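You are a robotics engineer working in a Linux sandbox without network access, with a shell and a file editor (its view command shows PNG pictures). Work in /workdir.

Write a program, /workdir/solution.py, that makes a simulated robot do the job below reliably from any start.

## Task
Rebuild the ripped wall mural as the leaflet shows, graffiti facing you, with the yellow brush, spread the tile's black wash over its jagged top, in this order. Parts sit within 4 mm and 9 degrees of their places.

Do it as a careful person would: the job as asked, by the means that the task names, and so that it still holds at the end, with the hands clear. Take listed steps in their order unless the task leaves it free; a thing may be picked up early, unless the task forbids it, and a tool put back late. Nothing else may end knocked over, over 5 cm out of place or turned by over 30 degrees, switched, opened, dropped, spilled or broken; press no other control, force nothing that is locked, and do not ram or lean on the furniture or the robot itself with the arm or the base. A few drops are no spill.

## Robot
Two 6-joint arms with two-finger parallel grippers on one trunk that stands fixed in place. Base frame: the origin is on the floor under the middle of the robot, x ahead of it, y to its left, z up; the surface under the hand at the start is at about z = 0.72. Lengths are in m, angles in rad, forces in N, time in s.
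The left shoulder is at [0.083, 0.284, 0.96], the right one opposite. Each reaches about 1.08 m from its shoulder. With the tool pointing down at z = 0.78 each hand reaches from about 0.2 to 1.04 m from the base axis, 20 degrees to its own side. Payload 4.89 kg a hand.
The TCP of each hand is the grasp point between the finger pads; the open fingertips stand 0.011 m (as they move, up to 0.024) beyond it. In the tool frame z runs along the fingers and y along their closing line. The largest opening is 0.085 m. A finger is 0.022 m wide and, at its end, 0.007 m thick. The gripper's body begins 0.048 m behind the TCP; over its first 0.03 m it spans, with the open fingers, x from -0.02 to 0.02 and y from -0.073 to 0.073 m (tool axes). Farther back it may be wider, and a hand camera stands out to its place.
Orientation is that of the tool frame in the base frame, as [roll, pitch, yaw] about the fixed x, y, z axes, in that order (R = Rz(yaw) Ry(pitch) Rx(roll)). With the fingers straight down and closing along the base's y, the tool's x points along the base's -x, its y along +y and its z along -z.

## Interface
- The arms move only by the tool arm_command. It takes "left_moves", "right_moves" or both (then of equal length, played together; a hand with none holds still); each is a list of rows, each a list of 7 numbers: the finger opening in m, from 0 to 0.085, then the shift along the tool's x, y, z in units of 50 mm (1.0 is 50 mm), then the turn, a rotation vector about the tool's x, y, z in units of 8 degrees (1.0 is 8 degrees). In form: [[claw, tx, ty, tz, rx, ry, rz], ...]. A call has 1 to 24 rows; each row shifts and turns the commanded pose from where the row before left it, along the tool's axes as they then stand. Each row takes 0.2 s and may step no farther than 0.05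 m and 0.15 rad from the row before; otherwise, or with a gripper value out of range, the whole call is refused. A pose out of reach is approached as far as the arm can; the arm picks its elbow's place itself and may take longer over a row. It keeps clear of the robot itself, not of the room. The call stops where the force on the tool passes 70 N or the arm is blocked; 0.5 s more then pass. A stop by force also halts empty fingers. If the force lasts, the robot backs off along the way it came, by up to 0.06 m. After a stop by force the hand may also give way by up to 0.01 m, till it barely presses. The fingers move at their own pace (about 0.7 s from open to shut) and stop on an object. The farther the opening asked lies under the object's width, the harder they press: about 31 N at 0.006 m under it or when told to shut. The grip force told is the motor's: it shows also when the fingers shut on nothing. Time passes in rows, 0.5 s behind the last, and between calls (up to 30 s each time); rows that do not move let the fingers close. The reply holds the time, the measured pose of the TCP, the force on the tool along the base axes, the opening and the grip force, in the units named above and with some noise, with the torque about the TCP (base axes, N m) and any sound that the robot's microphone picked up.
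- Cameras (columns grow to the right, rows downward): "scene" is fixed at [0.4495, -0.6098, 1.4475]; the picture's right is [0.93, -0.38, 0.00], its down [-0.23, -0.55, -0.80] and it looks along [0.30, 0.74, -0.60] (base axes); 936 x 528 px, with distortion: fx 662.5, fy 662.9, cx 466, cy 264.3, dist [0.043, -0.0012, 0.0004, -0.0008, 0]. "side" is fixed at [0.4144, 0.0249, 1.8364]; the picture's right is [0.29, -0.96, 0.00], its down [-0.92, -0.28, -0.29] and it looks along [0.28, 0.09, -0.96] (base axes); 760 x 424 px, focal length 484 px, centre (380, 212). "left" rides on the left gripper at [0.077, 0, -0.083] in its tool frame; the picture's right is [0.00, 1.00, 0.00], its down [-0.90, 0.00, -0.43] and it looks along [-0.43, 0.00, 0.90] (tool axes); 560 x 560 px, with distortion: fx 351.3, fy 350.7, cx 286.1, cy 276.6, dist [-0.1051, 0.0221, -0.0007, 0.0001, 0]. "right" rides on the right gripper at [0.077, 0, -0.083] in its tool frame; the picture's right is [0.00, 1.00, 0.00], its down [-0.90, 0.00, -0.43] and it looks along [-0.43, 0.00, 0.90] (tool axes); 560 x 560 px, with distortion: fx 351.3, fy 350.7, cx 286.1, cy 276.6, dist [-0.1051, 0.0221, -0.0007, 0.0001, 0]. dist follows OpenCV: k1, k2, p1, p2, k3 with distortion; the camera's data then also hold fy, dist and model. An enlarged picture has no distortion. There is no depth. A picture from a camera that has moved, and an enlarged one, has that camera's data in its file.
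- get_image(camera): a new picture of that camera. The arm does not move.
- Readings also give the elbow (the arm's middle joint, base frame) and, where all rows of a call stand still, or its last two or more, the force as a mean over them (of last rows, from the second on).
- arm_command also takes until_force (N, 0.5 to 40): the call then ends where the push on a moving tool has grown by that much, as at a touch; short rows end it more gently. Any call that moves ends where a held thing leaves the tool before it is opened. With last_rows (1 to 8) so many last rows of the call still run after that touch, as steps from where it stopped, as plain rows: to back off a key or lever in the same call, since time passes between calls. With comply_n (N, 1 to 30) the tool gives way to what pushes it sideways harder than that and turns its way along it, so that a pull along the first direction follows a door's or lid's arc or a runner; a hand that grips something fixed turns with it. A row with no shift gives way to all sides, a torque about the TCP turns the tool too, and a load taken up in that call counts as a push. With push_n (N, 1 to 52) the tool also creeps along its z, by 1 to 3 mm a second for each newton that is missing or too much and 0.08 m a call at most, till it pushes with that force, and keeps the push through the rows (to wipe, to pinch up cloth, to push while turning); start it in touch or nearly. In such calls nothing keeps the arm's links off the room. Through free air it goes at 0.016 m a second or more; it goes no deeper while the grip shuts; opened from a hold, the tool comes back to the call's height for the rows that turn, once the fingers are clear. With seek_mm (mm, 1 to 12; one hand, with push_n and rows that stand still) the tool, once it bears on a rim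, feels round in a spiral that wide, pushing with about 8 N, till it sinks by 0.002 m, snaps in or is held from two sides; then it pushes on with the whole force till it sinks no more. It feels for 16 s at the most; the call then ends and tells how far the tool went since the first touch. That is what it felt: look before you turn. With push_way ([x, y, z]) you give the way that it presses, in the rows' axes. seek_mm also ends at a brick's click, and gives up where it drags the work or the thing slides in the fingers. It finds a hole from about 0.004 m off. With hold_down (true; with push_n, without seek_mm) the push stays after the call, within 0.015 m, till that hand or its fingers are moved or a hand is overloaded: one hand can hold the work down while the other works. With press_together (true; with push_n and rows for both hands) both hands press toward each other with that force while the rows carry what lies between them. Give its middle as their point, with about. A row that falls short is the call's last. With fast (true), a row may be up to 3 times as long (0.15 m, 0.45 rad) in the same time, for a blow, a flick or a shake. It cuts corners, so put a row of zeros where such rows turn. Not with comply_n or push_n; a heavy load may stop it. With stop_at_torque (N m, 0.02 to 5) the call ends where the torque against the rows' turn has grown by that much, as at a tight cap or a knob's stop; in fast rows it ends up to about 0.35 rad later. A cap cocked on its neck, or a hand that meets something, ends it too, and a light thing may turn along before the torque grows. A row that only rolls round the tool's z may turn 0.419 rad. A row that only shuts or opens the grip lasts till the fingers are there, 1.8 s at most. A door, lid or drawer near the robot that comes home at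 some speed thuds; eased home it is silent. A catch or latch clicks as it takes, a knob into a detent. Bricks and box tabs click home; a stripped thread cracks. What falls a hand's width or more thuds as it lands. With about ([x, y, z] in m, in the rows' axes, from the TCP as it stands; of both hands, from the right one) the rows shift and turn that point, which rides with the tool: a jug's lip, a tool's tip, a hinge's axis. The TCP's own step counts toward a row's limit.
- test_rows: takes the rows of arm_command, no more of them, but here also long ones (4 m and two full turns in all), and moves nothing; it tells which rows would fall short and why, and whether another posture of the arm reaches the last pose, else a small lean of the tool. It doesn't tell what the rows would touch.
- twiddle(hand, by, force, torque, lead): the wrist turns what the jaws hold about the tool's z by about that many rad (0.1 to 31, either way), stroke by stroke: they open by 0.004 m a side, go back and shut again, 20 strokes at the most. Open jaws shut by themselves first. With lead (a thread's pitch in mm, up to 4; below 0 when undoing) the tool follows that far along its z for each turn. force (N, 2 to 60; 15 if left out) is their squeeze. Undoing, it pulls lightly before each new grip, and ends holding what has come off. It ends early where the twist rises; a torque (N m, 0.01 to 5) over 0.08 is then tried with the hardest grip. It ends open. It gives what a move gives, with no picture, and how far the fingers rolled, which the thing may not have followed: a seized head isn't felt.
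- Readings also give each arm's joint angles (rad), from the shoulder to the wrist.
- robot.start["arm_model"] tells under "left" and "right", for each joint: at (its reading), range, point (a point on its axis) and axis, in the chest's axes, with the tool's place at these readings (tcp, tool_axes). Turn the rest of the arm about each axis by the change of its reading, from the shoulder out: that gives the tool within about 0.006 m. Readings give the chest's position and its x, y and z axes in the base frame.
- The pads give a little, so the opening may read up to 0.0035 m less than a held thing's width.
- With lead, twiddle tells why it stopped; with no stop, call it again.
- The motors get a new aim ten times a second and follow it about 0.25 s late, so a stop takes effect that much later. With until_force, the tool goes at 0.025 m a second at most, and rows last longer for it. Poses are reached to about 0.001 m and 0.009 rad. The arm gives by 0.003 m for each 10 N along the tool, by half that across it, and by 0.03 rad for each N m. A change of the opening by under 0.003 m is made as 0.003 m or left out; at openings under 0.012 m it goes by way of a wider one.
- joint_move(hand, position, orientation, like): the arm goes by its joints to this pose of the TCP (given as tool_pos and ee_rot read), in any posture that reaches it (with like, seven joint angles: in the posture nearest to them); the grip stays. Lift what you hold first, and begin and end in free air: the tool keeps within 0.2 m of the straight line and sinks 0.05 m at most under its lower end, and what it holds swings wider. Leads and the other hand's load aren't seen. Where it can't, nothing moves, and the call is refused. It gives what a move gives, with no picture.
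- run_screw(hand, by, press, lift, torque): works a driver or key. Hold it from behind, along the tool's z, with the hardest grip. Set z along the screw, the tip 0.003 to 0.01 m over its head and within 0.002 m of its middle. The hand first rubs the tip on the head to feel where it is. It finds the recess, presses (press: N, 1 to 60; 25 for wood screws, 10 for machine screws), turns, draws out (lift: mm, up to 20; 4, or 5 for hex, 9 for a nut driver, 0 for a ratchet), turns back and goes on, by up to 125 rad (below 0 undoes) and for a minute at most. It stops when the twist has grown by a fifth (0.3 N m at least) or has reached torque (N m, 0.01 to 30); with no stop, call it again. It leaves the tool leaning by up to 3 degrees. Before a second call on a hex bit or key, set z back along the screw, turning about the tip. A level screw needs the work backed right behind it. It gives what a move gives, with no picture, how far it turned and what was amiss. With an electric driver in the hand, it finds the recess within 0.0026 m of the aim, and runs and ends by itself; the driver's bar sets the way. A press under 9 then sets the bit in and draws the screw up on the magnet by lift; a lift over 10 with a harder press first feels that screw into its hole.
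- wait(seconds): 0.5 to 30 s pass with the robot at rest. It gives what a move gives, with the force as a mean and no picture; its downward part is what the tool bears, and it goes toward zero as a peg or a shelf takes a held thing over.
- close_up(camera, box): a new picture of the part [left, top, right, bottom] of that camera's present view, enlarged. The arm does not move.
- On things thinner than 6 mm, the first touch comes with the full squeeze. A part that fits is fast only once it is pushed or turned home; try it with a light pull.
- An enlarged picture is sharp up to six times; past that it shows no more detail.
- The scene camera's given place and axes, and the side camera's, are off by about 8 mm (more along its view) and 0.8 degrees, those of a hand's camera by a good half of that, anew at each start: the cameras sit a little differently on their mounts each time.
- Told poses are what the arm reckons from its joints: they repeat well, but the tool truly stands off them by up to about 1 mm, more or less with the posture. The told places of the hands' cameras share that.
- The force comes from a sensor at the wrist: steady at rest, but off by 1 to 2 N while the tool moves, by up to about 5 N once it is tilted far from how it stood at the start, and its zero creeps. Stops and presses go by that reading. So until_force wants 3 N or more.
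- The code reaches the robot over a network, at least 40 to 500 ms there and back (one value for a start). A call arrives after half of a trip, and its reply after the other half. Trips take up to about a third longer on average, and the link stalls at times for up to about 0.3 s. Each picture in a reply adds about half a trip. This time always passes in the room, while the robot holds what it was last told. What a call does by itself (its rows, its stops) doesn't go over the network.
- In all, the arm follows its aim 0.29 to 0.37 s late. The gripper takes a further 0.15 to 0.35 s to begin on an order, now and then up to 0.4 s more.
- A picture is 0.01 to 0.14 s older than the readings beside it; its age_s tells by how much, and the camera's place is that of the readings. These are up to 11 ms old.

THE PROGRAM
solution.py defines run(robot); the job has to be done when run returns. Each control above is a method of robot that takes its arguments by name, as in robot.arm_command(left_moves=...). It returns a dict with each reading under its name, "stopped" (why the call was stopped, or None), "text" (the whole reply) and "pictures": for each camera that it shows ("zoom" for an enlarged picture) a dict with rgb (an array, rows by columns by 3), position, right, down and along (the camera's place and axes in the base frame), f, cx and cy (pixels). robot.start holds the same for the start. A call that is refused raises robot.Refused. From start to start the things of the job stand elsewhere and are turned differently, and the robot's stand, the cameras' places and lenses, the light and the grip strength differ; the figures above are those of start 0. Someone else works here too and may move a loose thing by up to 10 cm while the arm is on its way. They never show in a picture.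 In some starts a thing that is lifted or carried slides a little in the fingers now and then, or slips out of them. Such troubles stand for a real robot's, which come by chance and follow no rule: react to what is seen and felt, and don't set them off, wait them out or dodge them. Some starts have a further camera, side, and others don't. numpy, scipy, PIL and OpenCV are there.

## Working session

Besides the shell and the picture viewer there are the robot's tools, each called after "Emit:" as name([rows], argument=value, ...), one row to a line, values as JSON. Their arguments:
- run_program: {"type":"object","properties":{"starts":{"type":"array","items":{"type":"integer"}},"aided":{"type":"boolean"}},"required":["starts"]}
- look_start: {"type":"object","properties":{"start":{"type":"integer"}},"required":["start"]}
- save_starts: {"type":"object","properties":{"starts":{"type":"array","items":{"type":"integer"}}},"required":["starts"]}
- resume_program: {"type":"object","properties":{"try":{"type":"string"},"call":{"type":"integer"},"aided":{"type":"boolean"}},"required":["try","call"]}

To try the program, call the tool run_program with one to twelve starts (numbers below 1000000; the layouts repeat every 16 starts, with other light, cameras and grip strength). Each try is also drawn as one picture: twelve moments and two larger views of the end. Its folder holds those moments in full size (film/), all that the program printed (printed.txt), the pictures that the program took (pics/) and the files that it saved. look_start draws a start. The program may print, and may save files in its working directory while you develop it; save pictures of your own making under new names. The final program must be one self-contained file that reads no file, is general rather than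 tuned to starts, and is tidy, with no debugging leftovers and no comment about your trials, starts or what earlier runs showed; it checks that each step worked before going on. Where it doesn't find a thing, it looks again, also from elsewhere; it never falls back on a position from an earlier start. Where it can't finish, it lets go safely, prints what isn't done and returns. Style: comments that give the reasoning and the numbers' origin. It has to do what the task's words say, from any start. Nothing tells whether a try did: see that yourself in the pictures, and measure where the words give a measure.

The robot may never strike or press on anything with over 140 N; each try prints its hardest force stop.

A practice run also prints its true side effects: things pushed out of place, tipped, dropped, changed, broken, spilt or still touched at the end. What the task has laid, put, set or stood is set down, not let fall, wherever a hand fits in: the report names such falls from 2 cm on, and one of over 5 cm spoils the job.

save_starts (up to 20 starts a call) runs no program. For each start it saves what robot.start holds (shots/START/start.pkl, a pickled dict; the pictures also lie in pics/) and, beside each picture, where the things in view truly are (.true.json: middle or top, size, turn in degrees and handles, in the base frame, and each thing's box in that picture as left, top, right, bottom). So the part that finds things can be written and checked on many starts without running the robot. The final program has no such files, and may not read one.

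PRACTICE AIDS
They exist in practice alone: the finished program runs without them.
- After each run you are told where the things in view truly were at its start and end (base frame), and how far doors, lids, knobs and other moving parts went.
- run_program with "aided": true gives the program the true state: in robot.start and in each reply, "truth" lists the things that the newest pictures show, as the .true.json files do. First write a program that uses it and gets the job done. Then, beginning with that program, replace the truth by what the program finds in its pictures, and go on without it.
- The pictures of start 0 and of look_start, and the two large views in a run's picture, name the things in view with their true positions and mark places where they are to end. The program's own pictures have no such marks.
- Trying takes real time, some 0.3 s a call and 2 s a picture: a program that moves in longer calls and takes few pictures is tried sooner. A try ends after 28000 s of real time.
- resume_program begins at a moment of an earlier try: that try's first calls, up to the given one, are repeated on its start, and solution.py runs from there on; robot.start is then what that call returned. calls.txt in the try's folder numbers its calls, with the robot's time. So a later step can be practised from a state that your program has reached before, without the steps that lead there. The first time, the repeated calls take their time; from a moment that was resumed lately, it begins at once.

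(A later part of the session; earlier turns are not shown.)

```bash
cd /workdir && cat dev/p3_view.py dev/p4_hand.py
```

```text
# ---------------------------------------------------------------- pictures

# The hand camera's axes (right, down, along) and place in the tool frame, as the interface gives them.
MOUNT = frame(np.array([[0, 1, 0], [-0.9029, 0, -0.4299], [-0.4299, 0, 0.9029]]).T, (0.077, 0, -0.083))
# Light multiplies colours, so they are kept as logarithms: brightness, warmth (red over blue), and tint
# (green over both others), which hardly changes between lamp light and daylight.
CHANNELS = np.array([[1 / 3, 1, -1], [1 / 3, 0, 2], [1 / 3, -1, -1]], np.float32)


class View:
    """An enlarged (hence undistorted) picture from a hand camera."""

    def __init__(self, picture, hand):
        self.f = picture['f']
        # The interface counts pixels from the picture's corner, arrays from the first pixel's middle.
        self.centre = np.array([picture['cx'], picture['cy']]) - 0.5
        axes = np.array([picture[k] for k in ('right', 'down', 'along')]).T
        self.told = frame(Rotation.from_matrix(axes).as_matrix(), picture['position'])
        self.hand = hand
        # Blur and an offset of 6 grey levels keep the grain of dark parts down.
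        self.image = np.log(blur(np.asarray(picture['rgb'], np.float32), 1) + 6) @ CHANNELS
        hidden = np.zeros(self.image.shape[:2], np.uint8)
        for box in finger_boxes(hand.width):
            cv2.fillConvexPoly(hidden, self.hull(Box(hand.pose @ box.pose, box.half)), 1)
        self.image[hidden > 0] = np.nan

    @property
    def pose(self):
        return self.told @ self.hand.mount_error

    @property
    def eye(self):
        return self.pose[:3, 3]

    def project(self, points):
        local = apply(inv(self.pose), points)
        return local[..., :2] / np.maximum(local[..., 2:], 0.01) * self.f + self.centre

    def hull(self, box):
        return cv2.convexHull(self.project(corners(box)).round().astype(np.int32))

    def at_height(self, pixels, z):
        plane = (np.asarray(pixels, float) - self.centre) / self.f
        rays = np.concatenate([plane, np.ones_like(plane[..., :1])], -1) @ self.pose[:3, :3].T
        return self.eye + rays * (z - self.eye[2]) / rays[..., 2:]

    def sample(self, points, image=None):
        """The picture's values at a 2-d array of points; NaN outside it and behind the fingers."""
        pixels = self.project(points).astype(np.float32)
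        return cv2.remap(self.image if image is None else image, pixels, None, cv2.INTER_LINEAR,
                         borderMode=cv2.BORDER_CONSTANT, borderValue=(np.nan,) * 3)


def blur(image, sigma):
    return cv2.GaussianBlur(image, (0, 0), sigma)


def grid(xs, ys, z):
    """Points on a level plane, as an array of rows (y) by columns (x)."""
    x, y = np.meshgrid(xs, ys)
    return np.stack([x, y, np.broadcast_to(z, x.shape)], -1)


def edge_strength(step, shaded=False):
    """0 to 1 for the change of colour (last axis) across 2 mm, going outward from a top face.

    Unless the hand shades them, tops catch the light and are brighter than what lies around, so a step the
    other way counts little. Shadows' soft rims stay under 0.1, tops' edges reach 0.3 to 1."""
    light, warmth, tint = np.moveaxis(step, -1, 0)
    size = np.maximum(-light, (1 if shaded else 0.4) * light) ** 2 + (warmth ** 2 + tint ** 2) / 4
    return size / (size + 0.15 ** 2)


CELL = 2 * MM


def edge_maps(views, xs, ys, z, turns, least=1):
    """How well each cell of a level grid shows an edge that faces each of these ways: the mean of the views
    that see it, counted as no fewer than `least`. They agree only on edges that truly lie at this height."""
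    facing, count = np.zeros((len(turns), len(ys), len(xs)), np.float32), np.zeros((len(ys), len(xs)), np.float32)
    for view in views:
        plan = view.sample(grid(xs, ys, z), blur(view.image, 0.4 * CELL * view.f / (view.eye[2] - z)))
        seen = np.isfinite(blur(plan[..., 0], 0.5))
        dx, dy = (cv2.Sobel(plan, -1, *way)[seen] / 5 for way in ((1, 0), (0, 1)))
        count += seen
        for edges, turn in zip(facing, np.float32(turns)):
            edges[seen] += edge_strength(dx * np.cos(turn) + dy * np.sin(turn))
    return facing / np.maximum(count, least)


def rectangles(views, area, size, z, play=2 * MM):
    """Level rectangles of this size (give or take `play` at each end) and height, the clearest first,
    as (score, pose). The area is ((x from, x to), (y from, y to))."""
    xs, ys = (np.arange(a, b, CELL) for a, b in area)
    quarter = 12 * max(1, round(size[0] / 0.09))  # turns tried in a quarter circle: the ends move 5 mm each time
    turns = np.arange(4 * quarter) * np.pi / 2 / quarter
    facing, scores = edge_maps(views, xs, ys, z, turns), []
    for i in range(2 * quarter):
        sides = []
        for k in range(4):
            edge, normal = facing[(i + quarter * k) % len(turns)], turns[i] + k * np.pi / 2
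            out, along = np.array([np.cos(normal), np.sin(normal)]), np.array([-np.sin(normal), np.cos(normal)])
            line = sum(shifted(edge, along * t * size[1 - k % 2] / CELL) for t in np.linspace(-0.4, 0.4, 7)) / 7
            slack = np.linspace(-1, 1, 3) * CELL / 2 if k % 2 else np.linspace(-play, play, 5)
            sides.append(np.max([shifted(line, out * (size[k % 2] / 2 + s) / CELL) for s in slack], 0))
        scores.append(np.prod(sides, 0) ** 0.25)  # all four sides have to be there
    return peaks(scores, xs, ys, z, turns)


def peaks(scores, xs, ys, z, turns):
    """The best places in a stack of maps, one for each turn, as (score, pose)."""
    best, which = np.max(scores, 0), np.argmax(scores, 0)
    places = np.argwhere((best == cv2.dilate(best, np.ones((11, 11), np.uint8))) & (best > 0.2))
    return sorted(((best[r, c], flat(xs[c], ys[r], z, turns[which[r, c]])) for r, c in places), key=lambda f: -f[0])


def shifted(image, by):
    return cv2.warpAffine(image, np.array([[1, 0, -by[0]], [0, 1, -by[1]]]), image.shape[1::-1])


# Ways in which a thing may be off, each as shift and turn; a turn of 1 rad is weighed like a shift of 20 mm.
ALONG, ABOUT = np.eye(6)[:3], np.eye(6)[3:] / 0.02
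ON_A_LEVEL, ANY_WAY = np.array([ALONG[0], ALONG[1], ABOUT[2]]), np.r_[ALONG, ABOUT]


def settle(views, outline, pose, reaches=(6, 3, 1.5, 1.5), ways=ON_A_LEVEL, shaded=False):
    """Move an outline in the given ways till it lies on the edges in the views, seeking them within
    each of the reaches (mm) in turn.

    Returns the pose and, from 0 to 1, how much of the outline has an edge under it."""
    views = [v for v in views if np.isfinite(v.sample(apply(pose, outline.points)[None])).mean() > 0.3]
    if not views:
        return pose, 0.0
    for reach in reaches:
        points = apply(pose, outline.points)
        tangents, normals = outline.tangents @ pose[:3, :3].T, outline.normals @ pose[:3, :3].T
        across = np.arange(-reach - 0.5, reach + 0.6, 0.25) * MM
        colours = np.array([v.sample(points[:, None] + normals[:, None] * across[:, None]) for v in views])
        steps, across = colours[:, :, 4:] - colours[:, :, :-4], across[2:-2]
        # Of the steps along each line, prefer the sharp and the near.
        strength = edge_strength(1.5 * np.nan_to_num(steps), shaded)
        pull = strength ** 2 * np.sqrt(norm(np.nan_to_num(steps), axis=-1)) * np.exp(-(across / (reach * MM)) ** 2)
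        pick = pull.argmax(-1)
        offset = across[pick].ravel()
        strength = np.take_along_axis(strength, pick[..., None], -1).ravel()
        trust = (np.isfinite(steps[:, :, np.abs(across) <= MM]).all((2, 3)) * outline.weights).ravel()
        # A camera sees an edge move only across the plane through the edge and itself.
        planes = np.cross(tangents, points - np.array([v.eye for v in views])[:, None])
        planes /= (planes * normals).sum(-1, keepdims=True)
        centre = points.mean(0)
        rows = np.concatenate([planes, np.cross(points - centre, planes)], -1).reshape(-1, 6) @ ways.T
        change = np.zeros(len(ways))
        for _ in range(4):
            weight = strength * trust / (1 + ((offset - rows @ change) / (0.4 * reach * MM)) ** 2)
            change = np.linalg.solve(rows.T @ (rows * weight[:, None]) + 0.3 * np.eye(len(ways)),
                                     rows.T @ (weight * offset))
        twist = change @ ways
        pose = frame(twist[3:], centre + twist[:3]) @ frame(at=-centre) @ pose
    near = np.exp(-((offset - rows @ change) / (1.2 * MM)) ** 2)
    return pose, float((strength * trust) @ near / max(trust.sum(), outline.weights.sum() / 3))


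def likeness(view, piece, pose):
    """How well the view shows this piece's share of the mural where the pose puts it: a correlation, which
    is blind to the light's strength and colour. None if the face is out of sight or seen too flat."""
    cells = apply(pose, piece.cells)
    sight = view.eye - cells.mean(0)
    if -sight @ pose[:3, 1] < 0.2 * norm(sight):
        return None
    spread = np.array([(x, 0, z) for x in (-1.3, 0, 1.3) for z in (-1.3, 0, 1.3)]) * MM @ pose[:3, :3].T
    seen = view.sample(cells[:, None] + spread).mean(1)
    known = np.isfinite(seen[:, 0])
    if known.mean() < 0.8:
        return None
    a, b = (v[known] - v[known].mean(0) for v in (seen, piece.paints))
    return float((a * b).sum() / (norm(a) * norm(b) + 1e-9))


def screws_in(view, base, reach):
    """(number, pixel) of the plate's screws that show within `reach` of where they are expected."""
    step = 0.25 * MM
    span = np.arange(-reach - 8 * MM, reach + 8 * MM, step)
    radius = np.hypot(*np.meshgrid(*[np.arange(-30, 31) * step] * 2))
    head, ring = (m.astype(np.float32) / m.sum() for m in (radius < 3.5 * MM, (radius > 5 * MM) & (radius < 7.5 * MM)))
    found = []
    for i, screw in enumerate(apply(base, SCREWS)):
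        points = screw + grid(span, span, 0)
        warmth = view.sample(points)[..., 1]
        # Steel is grey and the wood around it warm: their warmth differs by 0.4 and more.
        around = cv2.filter2D(np.nan_to_num(warmth), -1, ring)
        contrast = (around - cv2.filter2D(np.nan_to_num(warmth, nan=3), -1, head))[30:-30, 30:-30]
        r, c = np.unravel_index(contrast.argmax(), contrast.shape)
        drop = around[r + 30, c + 30] - warmth[r:r + 61, c:c + 61]
        if contrast[r, c] < 0.2 or not np.isfinite(drop).all():
            continue
        grey = np.clip(drop / contrast[r, c] * 2 - 0.5, 0, 1)
        inside = grey * (radius < 5.5 * MM)
        if 0.75 < inside.sum() * step ** 2 / (np.pi * (4 * MM) ** 2) < 1.25 and grey[radius > 5.5 * MM].mean() < 0.06:
            found.append((i, view.project(np.tensordot(inside, points[r:r + 61, c:c + 61], 2) / inside.sum())))
    return found


def adjust(base, sightings, hands):
    """Fit the plate's place and each camera's seat on its mount to the screws seen: (view, number, pixel).

    The interface puts a camera within about 5 mm and half a degree of its told place; that holds the fit
    where the views don't. A screw is placed to about 0.3 mm, the arm's own error included."""
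    def misfit(x):
        for hand, error in zip(hands, x[3:].reshape(-1, 6)):
            hand.mount_error = frame(error[3:] * 0.5 * DEG, error[:3] * 5 * MM)
        screws = apply(base @ flat(*x[:2] * MM, 0, x[2] * DEG), SCREWS)
        off = np.array([v.at_height(pixel, screws[i, 2]) - screws[i] for v, i, pixel in sightings])
        return np.r_[off[:, :2].ravel() / (0.3 * MM), x[3:]]

    fit = least_squares(misfit, np.zeros(3 + 6 * len(hands)), loss='soft_l1', f_scale=2)
    typical = np.median(np.abs(misfit(fit.x)[:2 * len(sightings)])) * 0.3 * MM
    return base @ flat(*fit.x[:2] * MM, 0, fit.x[2] * DEG), typical


# ---------------------------------------------------------------- arms

ROOM = 18 * MM  # the fingers come down this much wider than what they take
SAFE_HEIGHT = 1.0  # with the TCP here, whatever is held clears the rods and the wall


def finger_reach(opening):
    """How far the fingertips stand beyond the TCP: the fingers swing on 57 mm links, which takes
    them from the given 11 mm (open) to 24 mm (shut)."""
    return 11 * MM + 57 * MM * (np.sqrt(1 - (opening / 2 / (57 * MM) - 0.093) ** 2) - 0.758)


def finger_boxes(opening):
    """The fingers, their links and the palm in the tool frame: sizes from the interface, and from pictures
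    of the gripper where it gives none."""
    tip, y = finger_reach(opening), opening / 2
    spans = [((-0.020, 0.020), (-0.073, 0.073), (-0.078, -0.048))]
    for side in (-1, 1):
        spans += [((-0.011, 0.011), (side * y, side * (y + 0.011)), (tip - 0.038, tip)),
                  ((-0.018, 0.018), (side * y, side * (y + 0.033)), (-0.048, tip - 0.036))]
    return [span_box(np.eye(4), *span) for span in spans]


WRIST_BOXES = [span_box(np.eye(4), *span) for span in (
    ((-0.040, 0.040), (-0.045, 0.045), (-0.190, -0.078)),  # the gripper's body
    ((0.057, 0.099), (-0.020, 0.020), (-0.125, -0.073)),  # the camera
    ((0.040, 0.085), (-0.012, 0.012), (-0.160, -0.110)))]  # its bracket


class Hand:
    """One arm: what it reaches, how it moves and what its camera sees."""

    SLACK = 5 * MM  # reach kept in hand, so that the elbow never locks straight
    ROLL = 2.98  # the last joint ends at 3.054 rad

    def __init__(self, robot, side):
        self.robot, self.side = robot, side
        self.mount_error = np.eye(4)
        self.opening = 0.085
        self.load = None  # Box in the tool frame
        self.note(robot.start)
        self.aim = self.pose
        self.lens = robot.start['pictures'][side]
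        # Link lengths from the arm's model. Shoulder, elbow and first wrist joint turn in one upright
        # plane; the wrist centre lies a fixed way beside it.
        model = robot.start['arm_model'][side]
        points = np.array(model['point']) + robot.start['chest position']
        across, link = np.array(model['axis'][1]), np.array(model['axis'][5])
        self.root = points[0]
        wrist = points[5] + link * (link @ (points[6] - points[5]))
        self.beside = (wrist - self.root) @ across
        self.link = norm(wrist - points[5])
        self.tool_length = norm(np.array(model['tcp']) + robot.start['chest position'] - wrist)
        self.span = sum(norm(np.cross(points[j] - points[i], across)) for i, j in ((1, 3), (3, 4)))

    def call(self, control, **arguments):
        try:
            return getattr(self.robot, control)(**arguments)
        except self.robot.Refused as refusal:
            raise Trouble(f'{control} was refused: {refusal}') from refusal

    def note(self, reply):
        self.reply = reply
        turn = Rotation.from_euler('xyz', reply[self.side + '_ee_rot']).as_matrix()
        self.pose = frame(turn, reply[self.side + '_tool_pos'])
        self.width = reply[self.side + '_gripper_width']
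        self.squeeze = reply[self.side + '_grip_force']
        self.force = np.array(reply[self.side + '_contact_force'])

    # -- reach and clearance

    def posture(self, poses):
        """For N tool poses: spare reach, the last joint's angle, and the frames (x ahead, y across)
        of the forearm's end and of the wrist centre."""
        z = poses[:, :3, 2]
        wrist = poses[:, :3, 3] - self.tool_length * z
        out = wrist - self.root
        bearing = (np.arctan2(out[:, 1], out[:, 0])
                   - np.arcsin(np.clip(self.beside / norm(out[:, :2], axis=1), -1, 1)))
        across = np.stack([-np.sin(bearing), np.cos(bearing), 0 * bearing], 1)
        link = np.cross(z, across)
        sine = norm(link, axis=1)
        link /= np.maximum(sine, 1e-9)[:, None]
        forearm = wrist - self.link * link - self.beside * across
        # A tool within 25 degrees of the wrist's axis is next to the singular posture.
        slack = np.where(sine > 0.42, self.span - norm(forearm - self.root, axis=1), -1)
        roll = np.arctan2((poses[:, :3, 1] * link).sum(1), -(poses[:, :3, 0] * link).sum(1))
        frames = np.tile(np.eye(4), (len(poses), 2, 1, 1))
        frames[:, :, :3, :3] = np.stack([link, across, np.cross(link, across)], 2)[:, None]
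        frames[:, 0, :3, 3], frames[:, 1, :3, 3] = forearm, wrist
        return slack, roll, frames

    def reaches(self, poses):
        slack, roll, _ = self.posture(poses)
        return (slack >= self.SLACK) & (np.abs(roll) <= self.ROLL)

    def clearance(self, poses, obstacles, opening, load=None):
        parts = finger_boxes(opening) + WRIST_BOXES + ([load] if load else [])
        joints = self.posture(poses)[2]
        joints[:, 1, :3, 3] -= joints[:, 1, :3, 0] * self.link / 2
        placed = np.concatenate([poses[:, None] @ np.array([b.pose for b in parts]), joints], 1)
        halves = [b.half for b in parts] + [(0.045, 0.058, 0.045), (0.105, 0.06, 0.06)]  # wrist housings
        return box_gaps(placed, np.array(halves), obstacles)

    def pulled_in(self, poses):
        """The poses, each drawn towards the shoulder as far as it lies out of reach."""
        for _ in range(4):
            lack = np.clip(self.SLACK - self.posture(poses)[0], 0, 0.05)
            inward = (self.root - poses[:, :3, 3]) * (1, 1, 0)
            poses = moved(poses, inward * (1.1 * lack / norm(inward, axis=1))[:, None])
        return poses

    def route(self, start, goal, obstacles, opening, load=None):
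        """The lowest way from start to goal that keeps the arm and its load clear, or None."""
        ends, obstacles = np.array([start, goal]), obstacles + [TABLE_BOX]
        tight = self.clearance(ends, obstacles, opening, load) - MM
        level = ends[:, 2, 3].max()
        for back, rise, turns in product((0, 0.12), (None, 0, 0.05, 0.1, 0.16), (0, -1, 1)):
            a, b = (moved(p, UP * (0 if rise is None else level + rise - p[2, 3])) for p in ends)
            middle = blend(a, b, turns, least=20 if back else 1)
            middle[:, 0, 3] -= back * np.sin(np.arange(1, len(middle) + 1) / len(middle) * np.pi)
            way = self.pulled_in(np.concatenate([[start], blend(start, a), middle, blend(b, goal)]))
            slack, roll, _ = self.posture(way)
            if slack.min() < 0 or np.abs(np.unwrap(roll)).max() > self.ROLL + 0.05:
                continue
            # 14 mm covers the corners that the arm cuts. Only right above a tight start or goal is less allowed.
            aside = norm(way[:, None, :2, 3] - ends[:, :2, 3], axis=2)
            needed = np.minimum(14 * MM, (tight + 0.3 * aside).min(1))
            if (self.clearance(way, obstacles, opening, load) >= needed).all():
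                return way[1:]
        return None

    # -- motion

    def play(self, poses, **options):
        """Run through the poses, one a row; True if nothing stopped the arm.

        The arm drops steps under half a millimetre or a quarter degree but remembers them, so rows
        are counted from the pose last asked for, not from the one measured."""
        for first in range(0, len(poses), 24):
            rows, before = [], self.aim
            for pose in poses[first:first + 24]:
                step, before = inv(before) @ pose, pose
                rows.append([float(v) for v in (self.opening, *step[:3, 3] / 0.05,
                                                *rotvec(step[:3, :3]) / (8 * DEG))])
            self.note(self.call('arm_command', **{self.side + '_moves': rows}, **options))
            # Poses are reached to about 1 mm. Farther off than twice that, the arm is still swinging out.
            if not (self.reply['stopped'] or options) and norm((before - self.pose)[:3, 3]) > 2 * MM:
                self.note(self.call('wait', seconds=1))
            # The arm follows about two rows late. Rows that don't turn leave the attitude aimed at as it
            # was, however a load bends the wrist.
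            off, turning = inv(before) @ self.pose, np.abs(rows)[:, 4:].max() > 1e-6
            askew = turning and angle(off) > 0.025 + angle(step) / 4
            if self.reply['stopped'] or askew or norm(off[:3, 3]) > 8 * MM + norm(step[:3, 3]) / 4:
                self.aim = self.pose if askew else frame(before[:3, :3], self.pose[:3, 3])
                return False
            self.aim = before
        return True

    def travel(self, goal, obstacles):
        """Go to the goal by a clear way; False if there is none."""
        # In free air the tool is within 0.009 rad of its aim; twice that means that a stop has moved the aim.
        astray = angle(inv(self.aim) @ self.pose) > 0.018
        self.aim = self.pose if astray else frame(self.aim[:3, :3], self.pose[:3, 3])
        way = self.route(self.aim, goal, obstacles, max(self.opening, self.width), self.load)
        if way is None:
            return False
        # Keep of the finely checked way only as many poses as the rows' limits need.
        kept = [self.aim]
        for pose, following in zip(way, way[1:]):
            step = inv(kept[-1]) @ following
            if norm(step[:3, 3]) > 0.042 or angle(step) > 0.145:
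                kept.append(pose)
        if not self.play(kept[1:] + [way[-1]] * 3):  # two still rows let it settle
            raise Trouble(f'the {self.side} hand was stopped on its way')
        return True

    def slide(self, by, step=0.015, **options):
        """Move straight, without turning, to where the tool is now plus `by`."""
        n = int(np.ceil(max(norm(by) / step, 1e-9)))
        self.aim = frame(self.aim[:3, :3], self.pose[:3, 3])
        return self.play([moved(self.aim, np.multiply(by, i / n)) for i in range(1, n + 1)], **options)

    def slide_to(self, pose, step=0.015, **options):
        return self.slide(pose[:3, 3] - self.pose[:3, 3], step, **options)

    def rise(self, by):
        """Move straight up, giving way towards the shoulder where the reach ends."""
        self.aim = frame(self.aim[:3, :3], self.pose[:3, 3])
        return self.play(self.pulled_in(blend(self.aim, moved(self.aim, UP * by))))

    def grip(self, opening):
        self.opening = opening
        self.play([self.aim])

    def holds(self):
        """Whether the fingers press on something that keeps them from closing as far as they were told.
        Idle fingers read under 1 N, the lightest grip 5 N."""
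        return self.width > self.opening + 1.5 * MM and self.squeeze > 2

    def close_on(self, width):
        """Plaster breaks under the full grip, so close in the smallest steps that the gripper makes, till it holds."""
        while not self.holds() and self.opening > width - 9 * MM:
            self.grip(min(self.opening - 3.2 * MM, width + 3 * MM))

    def release(self):
        self.grip(self.width + ROOM)
        self.load = None

    # -- looking

    def look(self, target, size):
        """A close-up that takes in `size` metres around the target, as far as the camera's field allows."""
        local = apply(inv(self.pose @ MOUNT @ self.mount_error), target)
        plane = local[:2] / local[2]
        k1, k2 = self.lens.get('dist', (0, 0))[:2]
        pixel = (plane * (1 + k1 * (plane @ plane) + k2 * (plane @ plane) ** 2) * self.lens['f']
                 + (self.lens['cx'], self.lens['cy']))
        full = np.array(self.lens['rgb'].shape[1::-1])
        half = np.clip(size / 2 / local[2] * self.lens['f'], full.min() / 12, full.min() / 2)
        pixel = np.clip(pixel, half, full - half)
        reply = self.call('close_up', camera=self.side, box=[float(v) for v in (*pixel - half, *pixel + half)])
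        return View(reply['pictures']['zoom'], self)

    def viewpoints(self, eye, targets, obstacles):
        """Tool poses that put the camera at `eye` with the targets in sight, the handiest first."""
        poses = moved(ATTITUDES, eye - ATTITUDES[:, :3, :3] @ MOUNT[:3, 3])
        local = (np.asarray(targets) - eye) @ (poses[:, :3, :3] @ MOUNT[:3, :3])
        x, y = (local[..., :2] / np.maximum(local[..., 2:], 1e-3)).transpose(2, 0, 1)
        # The field ends 0.75 focal lengths off its axis; the fingers come in from 0.12 below it.
        poses = poses[((np.abs(x) < 0.72) & (y > -0.72) & (y < 0.12)).all(1) & self.reaches(poses)]
        poses = poses[self.clearance(poses, obstacles, self.opening) > 15 * MM]
        roll = self.posture(np.concatenate([[self.aim], poses]))[1]
        return poses[np.argsort(np.abs(roll[1:] - roll[0]) + 4 * np.arccos(np.clip(-poses[:, 2, 2], -1, 1)))]


# Attitudes tried for looking: every 15 degrees of yaw, upright or leaning in one of eight directions.
ATTITUDES = np.array([frame(lean * DEG * np.array([np.cos(way), np.sin(way), 0])) @ frame((0, 0, yaw)) @ DOWN
                      for yaw in np.arange(-180, 180, 15) * DEG for lean in (0, 10, 20, 30, 45)
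                      for way in np.arange(8 if lean else 1) * np.pi / 4])
```

```bash
cd /workdir && cat dev/p5_find.py dev/p6_grasp.py
```

```text
# ---------------------------------------------------------------- finding things

def guesses(views, piece, rests, area):
    """Poses in which the piece might stand or lie in the area, as (fit, pose), the best first."""
    found = []
    for rest in rests:
        outline = piece.outline(rest[2, :3])
        points = apply(rest, outline.points)
        size, middle = np.ptp(points, axis=0)[:2], (points.min(0) + points.max(0)) / 2 * (1, 1, 0)
        for _, spot in rectangles(views, area, size, TABLE + points[:, 2].mean())[:7]:
            for turn in np.arange(0, 360, 90 if np.ptp(size) < 8 * MM else 180) * DEG:
                pose, fit = settle(views, outline, flat(*spot[:2, 3], TABLE, heading(spot) + turn) @ moved(rest, -middle))
                found.append((fit, pose))
    return sorted((f for f in found if f[0] > 0.45), key=lambda f: -f[0])


def leanings(piece):
    """Every way in which the piece may lean, with its middle over the origin and its lowest corner at height 0.
    From one to the next its corners rise or sink by about 10 mm."""
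    for pitch in np.linspace(-np.pi / 2, np.pi / 2, 19 if piece.long else 9):
        for roll in np.linspace(0, 2 * np.pi, max(1, round(18 * np.cos(pitch))), endpoint=False):
            pose = frame((0, pitch, 0)) @ frame((roll, 0, 0)) @ frame(at=-piece.middle)
            yield moved(pose, -UP * piece.foot(pose))


def leaning_guess(views, piece, centre, reach, obstacles):
    """The best (fit, pose) within reach of the centre for a piece that may lean any way, with its foot on the
    table or on the plate. Each leaning outline is slid through a stack of edge maps, at every yaw."""
    layer, ways, rim = 6 * MM, np.arange(16) * np.pi / 8, round(0.07 / CELL)
    xs, ys = (c + CELL * np.arange(-round(reach / CELL) - rim, round(reach / CELL) + rim) for c in centre[:2])
    stack = [[cv2.dilate(edges, np.ones((2, 2))) for edges in edge_maps(views, xs, ys, TABLE + layer * i, ways, 3)]
             for i in range(28)]
    yaws, n, found = np.linspace(0, 2 * np.pi, 60 if piece.long else 24, endpoint=False), len(xs) - 2 * rim, []
    for lean, floor in product(leanings(piece), (0, PLATE_SIZE[2])):
        outline = piece.outline(lean[2, :3])
        points, normals = apply(lean, outline.points), outline.normals @ lean[:3, :3].T
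        facing = np.arctan2(normals[:, 1], normals[:, 0])
        outer = np.flatnonzero(outline.weights < 2)
        quarter = np.round((facing[outer] - facing[outer[len(outer) // 8]]) / (np.pi / 2)) % 4
        sides = [side[np.linspace(0, len(side) - 1, 7).astype(int)[1:-1]]
                 for side in (outer[quarter == k] for k in range(4)) if len(side)]
        levels, scores = np.round((points[:, 2] + floor) / layer).astype(int), []
        for yaw in yaws:
            columns, rows = np.round(apply(flat(0, 0, 0, yaw), points)[:, :2] / CELL).astype(int).T + rim
            way = np.round((facing + yaw) / ways[1]).astype(int) % len(ways)
            scores.append(np.prod([sum(stack[levels[i]][way[i]][rows[i]:rows[i] + n, columns[i]:columns[i] + n]
                                       for i in side) / len(side) for side in sides], 0) ** (1 / len(sides)))
        found += [(score, spot @ lean) for score, spot in peaks(scores, xs[rim:], ys[rim:], TABLE + floor, yaws)[:8]]
    poses = np.array([pose for _, pose in sorted(found, key=lambda f: -f[0])]).reshape(-1, 4, 4)
    # Its box is up to 8 mm larger than the piece, and the search is coarse by as much again.
    free = box_gaps((poses @ frame(at=piece.middle))[:, None], piece.size[None] / 2, obstacles) > -0.016
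    found = [settle(views, piece.outline(pose[2, :3]), pose, ways=ANY_WAY)[::-1] for pose in poses[free][:60]]
    return max(found, key=lambda f: f[0], default=(0, None))


def best_likeness(views, piece, pose):
    """The likeness in the view that shows it best. Each view gets its own last small fit."""
    outline = piece.outline(pose[2, :3])
    facing = [v for v in views if likeness(v, piece, pose) is not None]
    matches = [likeness(v, piece, settle([v], outline, pose, (2.5, 1.5))[0]) for v in facing]
    return max((m for m in matches if m is not None), default=0)


def shows_tile(view, pose):
    """Whether a dark pool lies here on a light ground. The two differ by more than 1 in brightness."""
    angles = np.arange(8) * np.pi / 4
    rings = np.array([10, 42])[:, None, None] * MM * np.c_[np.cos(angles), np.sin(angles), 0 * angles]
    pool, ground = view.sample(apply(pose, rings))[..., 0]
    return (ground - pool > 0.6).sum() >= 5


def tile_in(views, area):
    for _, spot in rectangles(views, area, TILE.size[:2], TABLE + TILE.size[2])[:4]:
        pose, fit = settle(views, TILE.outline(), spot)
        if fit > 0.5 and any(shows_tile(v, pose) for v in views):
            return pose
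    return None


def settle_brush(views, pose):
    """Its highlight, its shadow and its rest all draw edges alongside it, so the fit starts from several places."""
    starts = np.array([(0, 0, 0), (8, 0, 0), (-8, 0, 0), (0, 4, 0), (0, -4, 0), (0, 8, 0), (0, -8, 0)]) * MM
    return max((settle(views, BRUSH.outline(), pose @ frame(at=at), shaded=True) for at in starts), key=lambda f: f[1])


def brush_in(views, area):
    """Once dipped, the brush is blotched dark all over. So it is sought by its shape, as a long strip that
    differs from what lies on both its sides; yellow only speaks for it."""
    xs, ys = (np.arange(a, b, CELL) for a, b in area)
    turns, found = np.arange(0, 180, 5) * DEG, []
    for z in (ON_REST, TABLE + BRUSH.high[2]):
        plans = np.array([view.sample(grid(xs, ys, z), blur(view.image, 1.5)) for view in views])
        plan = np.nansum(plans, 0) / np.maximum(np.isfinite(plans).sum(0), 1, dtype=np.float32)
        scores = []
        for along in np.c_[np.cos(turns), np.sin(turns)] * MM / CELL:
            strip = np.minimum(*(edge_strength(shifted(plan, (y * along[1], -y * along[0])) - plan, shaded=True)
                                 for y in (-11, 11)))
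            scores.append(sum(shifted(strip, x * along) for x in range(-90, 91, 10)) / 19)
        for _, spot in peaks(scores, xs, ys, z, turns)[:3]:
            found += [settle_brush(views, spot @ frame((0, 0, turn))) for turn in (0, np.pi)]

    def yellowness(pose):  # the handle's tint is over 0.6, that of wood under 0.3
        handle = apply(pose, np.outer(np.arange(-90, 30, 5) * MM, (1, 0, 0)))[None]
        return max(np.mean(view.sample(handle)[..., 2] > 0.5) for view in views)

    return max((f for f in found if f[1] > 0.5), key=lambda f: f[1] + 0.2 * yellowness(f[0]), default=(None,))[0]


def find_again(views, thing, pose, near=False):
    """The thing's pose if it still is about where it was, else None. The hand shades what it is near to."""
    found, fit = settle(views, thing.outline(pose[2, :3]), pose, (4, 2, 1.5, 1.5), shaded=near or thing is BRUSH)
    if thing is TILE:
        return found if fit > 0.5 and any(shows_tile(view, found) for view in views) else None
    # A thing's own rim fits by about 0.8; a rim that merely crosses other edges by 0.5 at most.
    return found if fit > 0.6 else None


def bristles_end(view, tool, tip):
    """A point on the camera's ray through the end of the held brush, which should be near `tip`; or None."""
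    side = tool[:3, 1]
    outward = np.cross(side, tip - view.eye) / norm(tip - view.eye)
    line = tip + np.outer(np.arange(-30, 25, 0.25) * MM, outward)
    light = view.sample(line[:, None] + np.outer(np.array([-12, 12, -2, -1, 0, 1, 2]) * MM, side))[..., 0]
    dark = light[:, :2].min(1) - light[:, 2:].min(1) > 0.35  # against what lies beside the 16 mm wide tuft
    runs = np.flatnonzero(np.diff(np.r_[0, dark, 0])).reshape(-1, 2)
    start, end = max(runs, key=np.ptp, default=(0, 0))
    return line[end] if end - start > 30 and end < len(line) else None


def leaflet(x, ys):
    """The room taken by a leaflet that stands at x: it leans back by 36 degrees and is 0.33 m long."""
    return span_box(frame((0, 36 * DEG, 0), (x, 0, TABLE)), (0, 0.1), ys, (0, 0.33))


def unseen_clutter(base, front):
    """What to keep out of till the table has been looked over: a layer as high as the things on it,
    the leaflet behind the plate, and a wall beyond the work's left end."""
    return [span_box(np.eye(4), (front, 2), (-2, 2), (TABLE, TABLE + 0.075)), leaflet(base[0, 3] + 0.05, (-2, 2)),
            span_box(np.eye(4), (0, 2), (base[1, 3] + 0.55, 2), (0, 2))]


def bare_table(view):
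    """Mask of the picture's bare table: its largest smooth patch, as every thing has an edge all round.
    Table and soft shadows change by under 0.01 a millimetre."""
    scale = view.f / (view.eye[2] - TABLE) * MM
    soft = blur(view.image, scale)
    slope = sum((cv2.Sobel(soft, -1, *way) * scale / 8) ** 2 @ np.float32([1, 0.5, 0.5]) for way in ((1, 0), (0, 1)))
    smooth = cv2.morphologyEx(np.uint8(slope < 0.02 ** 2), cv2.MORPH_OPEN, np.ones((5, 5), np.uint8))
    _, labels, stats, _ = cv2.connectedComponentsWithStats(smooth, connectivity=4)
    largest = np.uint8(labels == 1 + np.argmax(np.r_[stats[1:, cv2.CC_STAT_AREA], 0]))
    # Growing it by 3 mm gives back the rims that the blur took, and closes over crumbs.
    return cv2.dilate(largest, cv2.getStructuringElement(cv2.MORPH_ELLIPSE, (2 * round(3 * scale) + 1,) * 2))


def clutter(views, known, base):
    """Boxes for all that hides the table and is not one of the known boxes.

    A point is free if some camera sees bare table through it. What is left counts up to a height of 75 mm;
    but a long stretch behind the plate may be the leaflet. Returns the boxes and the table's near edge."""
    cell = 0.01
    xs, ys = np.arange(0.45, base[0, 3] + 0.36, cell), base[1, 3] + np.arange(-0.65, 0.65, cell)
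    levels = np.arange(5, 70, 12) * MM
    bare, hidden, seen = (np.zeros((len(levels), len(ys), len(xs)), bool) for _ in range(3))
    for view in views:
        covered = np.zeros(view.image.shape[:2], np.uint8)
        for box in known:
            cv2.fillConvexPoly(covered, view.hull(Box(box.pose, box.half + 6 * MM)), 1)
        masks = np.float32(np.dstack([bare_table(view), covered, view.image[..., 0]]))
        for i, level in enumerate(levels):
            table, cover, brightness = view.sample(grid(xs, ys, TABLE + level), masks).transpose(2, 0, 1)
            bare[i] |= table > 0.5
            seen[i] |= np.isfinite(brightness)
            hidden[i] |= np.isfinite(brightness) & (cover < 0.5)
    taken = ~bare & (hidden | ~seen)
    taken[0] = cv2.morphologyEx(np.uint8(taken[0]), cv2.MORPH_OPEN, np.ones((2, 2), np.uint8), anchor=(0, 0))
    # A patch that lies wholly within 30 mm of a known thing is that thing's shadow.
    count, labels = cv2.connectedComponents(np.uint8(taken[0]))
    floor = moved(np.tile(np.eye(4), (labels.size, 1, 1, 1)), grid(xs, ys, TABLE).reshape(-1, 1, 3))
    apart = box_gaps(floor, np.zeros((1, 3)), known).reshape(labels.shape) >= FAR
    taken[0] &= np.bincount(labels[apart], minlength=count)[labels] > 0
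    height = np.r_[0, levels + 10 * MM][np.cumprod(taken, 0).sum(0)]
    # The table stands in a corner: where it ends on the left, or was last seen, a wall may rise.
    left = ys[bare[0].sum(1) > 5].max(initial=base[1, 3] + 0.3)
    front = xs[bare[0].sum(0) > 25].min(initial=base[0, 3] - 0.2)
    boxes = [span_box(np.eye(4), (0, 2), (left, left + 0.2), (0, 2))]
    height[:, xs < front + 0.02] = 0  # the floor, seen past the table's edge
    for y, strip in zip(ys[ys < left], height):
        changes = np.flatnonzero(np.diff(np.r_[0, strip > 0, 0]))
        across = y - cell / 2, y + cell / 2
        for a, b in changes.reshape(-1, 2):
            near, far = xs[a] - cell / 2, xs[b - 1] + cell / 2
            foot = max(near, base[0, 3] + 0.05)
            if b == len(xs) or far > foot + 0.09:
                boxes.append(leaflet(foot, across))
                near += 0.055 * (near == foot)  # from there on the leaflet leans over the box
            boxes.append(span_box(np.eye(4), (near, far), across, (TABLE, TABLE + strip[a:b].max())))
    return boxes, front


# ---------------------------------------------------------------- grasps

Grasps = namedtuple('Grasps', 'tools costs width')  # tool poses in the thing's frame; a cost of 5 is poor
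Take = namedtuple('Take', 'cost hand tool width opening lift')
LIFT = 0.07  # clears the tallest piece (56 mm)
SAG = 12 * MM  # allowance for a thing that has slid in the fingers: half a pad


def pinch(turn, lean, point, width):
    """The tool pose that puts the pads' middle, 11 mm behind the fingertips, at the point."""
    return frame(turn, point) @ DOWN @ frame((0, lean, 0)) @ frame(at=(0, 0, 11 * MM - finger_reach(width)))


def corner_drop(lean):
    """How far the lowest corner of a leaning finger lies under the pad's middle."""
    return 11 * MM * (np.cos(lean) + abs(np.sin(lean)))


def upright_grasps(piece, by_ends=False, stretched=False):
    """From above, by the faces or by a short piece's ends. Deep, central and steep grasps cost least, as the
    piece slides least in them; but the rods rise past the lowest pieces into the palm unless the hand leans
    or holds them high.

    Stretched grasps lean farther, and tilt the pads against the faces by 8 degrees. That gains 4 cm of reach,
    and a piece that is set down so tilted rocks back onto its foot, since it tips only at 30 degrees."""
    xs = np.arange(-30, 31, 6) * MM if piece.long else (0,)
    leans = np.arange(-40, 61 if stretched else 41, 10) * DEG
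    turns = [frame((tilt * DEG, 0, 0)) @ frame((0, 0, (side + 90 * by_ends) * DEG))
             for tilt in ((-8, 8) if stretched else (0,)) for side in (0, 180)]
    width, found = piece.size[0] if by_ends else THICK, []
    for x, depth in product(xs, np.arange(-2, 15, 2) * MM):
        z = piece.level_at(x + np.linspace(-11, 11, 5) * MM).mean() - depth
        for turn, lean in product(turns, leans):
            if z - corner_drop(lean) > 3 * MM:  # a negative lean lowers the camera, which then sees less
                cost = max(lean, -2 * lean) / (30 * DEG) + abs(x) / (25 * MM) + (14 * MM - depth) / (10 * MM)
                found.append((pinch(turn[:3, :3], lean, (x, 0, z), width), cost))
    return Grasps(*map(np.array, zip(*found)), width)


def turning_grasps(piece, axis, x):
    """From all round one closing line, about which a fallen piece can be turned. The line runs along one of
    the piece's axes, x beside its middle."""
    middle, width = piece.middle + (x, 0, 0), THICK
    if axis != 1:
        points = piece.rim.points
        under_pads = points[np.abs(points[:, 2 - axis] - middle[2 - axis]) < 11 * MM, axis]
        width = np.ptp(under_pads)
        middle[axis] = under_pads.min() + width / 2
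    turn, palm, found = frame(np.array([(0, 0, 90), (0, 0, 0), (90, 0, 0)])[axis] * DEG), finger_boxes(width)[0], []
    for side, lean, back in product((0, np.pi), np.arange(0, 360, 10) * DEG, np.arange(0, 37, 4) * MM):
        tool = pinch((turn @ frame((0, 0, side)))[:3, :3], lean, middle, width) @ frame(at=(0, 0, -back))
        pads = apply(tool, (0, 0, finger_reach(width) - 11 * MM))
        free = box_gaps((tool @ palm.pose)[None, None], palm.half[None], [piece.box(np.eye(4))])[0]
        if free > 5 * MM and (np.abs(pads - piece.middle) < piece.size / 2 - 3 * MM).all():
            found.append((tool, back / (20 * MM)))
    return Grasps(*map(np.array, zip(*found)), width)


def turns_to_upright(piece, pose):
    """How many quarter turns in the fingers it takes to stand the piece up."""
    if abs(pose[2, 1]) > 0.7:
        return 2 if piece.long else 1
    return 0 if pose[2, 2] > 0.9 else 2 if pose[2, 2] < -0.7 else 1


HANDLE_WIDTH = 13.3 * MM
# For painting, the hand leans back along the brush on its rest, between the posts, so that the bristles lie
# before the camera and the brush can later stand upright with the hand clear of the wall.
BRUSH_LEAN = 42 * DEG
PAINTING_GRASPS = Grasps(np.array([pinch((0, 0, np.pi), BRUSH_LEAN, (x * MM, 0, MM), HANDLE_WIDTH) for x in (15, 8)]),
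                         np.array([0.0, 1.0]), HANDLE_WIDTH)
# From the bare table only the fingers' ends get round it.
GATHERING_GRASPS = Grasps(*map(np.array, zip(*[
    (pinch((0, 0, side), lean, (x, 0, corner_drop(lean) - 5 * MM), HANDLE_WIDTH), abs(lean) / 0.3 + abs(x) / 0.02)
    for side, lean, x in product((0, np.pi), np.arange(-20, 21, 10) * DEG, np.arange(-30, 16, 15) * MM)])),
    HANDLE_WIDTH)


def takes(hands, thing, pose, grasps, obstacles, further_costs=None):
    """Ways to take the thing from this pose, the cheapest first and one for each hand and attitude.
    The hand comes and leaves straight from above, or else along its fingers; in a tight place it opens less."""
    tools, box, best = pose @ grasps.tools, thing.box(pose), {}
    steep = tools[:, 2, 2] < -0.45
    along = tools[:, :3, 2] / np.minimum(tools[:, 2:3, 2], -0.45)
    for hand, slanted, narrow in product(hands, (False, True), (False, True)):
        lifts = LIFT * (along if slanted else np.tile(UP, (len(tools), 1)))
        opening = grasps.width + ROOM / (1 + narrow)
        costs = grasps.costs + 0.3 * slanted + 1.5 * narrow + (further_costs[hand] if further_costs else 0)
        usable = np.flatnonzero(steep & np.isfinite(costs) & hand.reaches(tools) & hand.reaches(moved(tools, lifts)))
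        # The table's height is known well, so a quarter of the gap to other things will do there.
        gaps = 4 * hand.clearance(tools[usable], [TABLE_BOX], grasps.width)
        for part in (0, 0.3, 0.65, 1):
            by = lifts[usable] * part
            gaps = np.minimum(gaps, hand.clearance(moved(tools[usable], by), obstacles, opening))
            if part and slanted:
                dragged = moved(np.tile(box.pose, (len(by), 1, 1)), by)
                gaps = np.minimum(gaps, box_gaps(dragged[:, None], box.half[None], obstacles))
        for i, gap in zip(usable[gaps > 2 * MM], gaps[gaps > 2 * MM]):
            cost = costs[i] + max(0, 10 * MM - gap) / (4 * MM)
            take = Take(cost, hand, grasps.tools[i], grasps.width, opening, lifts[i])
            if kind(take) not in best or cost < best[kind(take)].cost:
                best[kind(take)] = take
    return sorted(best.values(), key=lambda take: take.cost)


def kind(take):
    return take.hand.side, *(take.tool[:3, :3] * 100).round().astype(int).ravel()


def load_of(thing, held):
    """The room that a held thing needs, in the tool frame."""
    box = thing.box(held)
    return Box(box.pose, box.half + SAG)


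def entry_heights(piece):
    """How high over its seat the piece is when each of its holes meets its rod's tip."""
    tips = np.interp(piece.holes + piece.seat[0, 3], RODS[:, 0], RODS[:, 2])
    return tips - piece.seat[2, 3] - piece.level_at(piece.holes, -1)


def over_rods(piece):
    """A height over its seat at which the piece can be carried across its rods."""
    return entry_heights(piece).max() + SAG + 16 * MM
```

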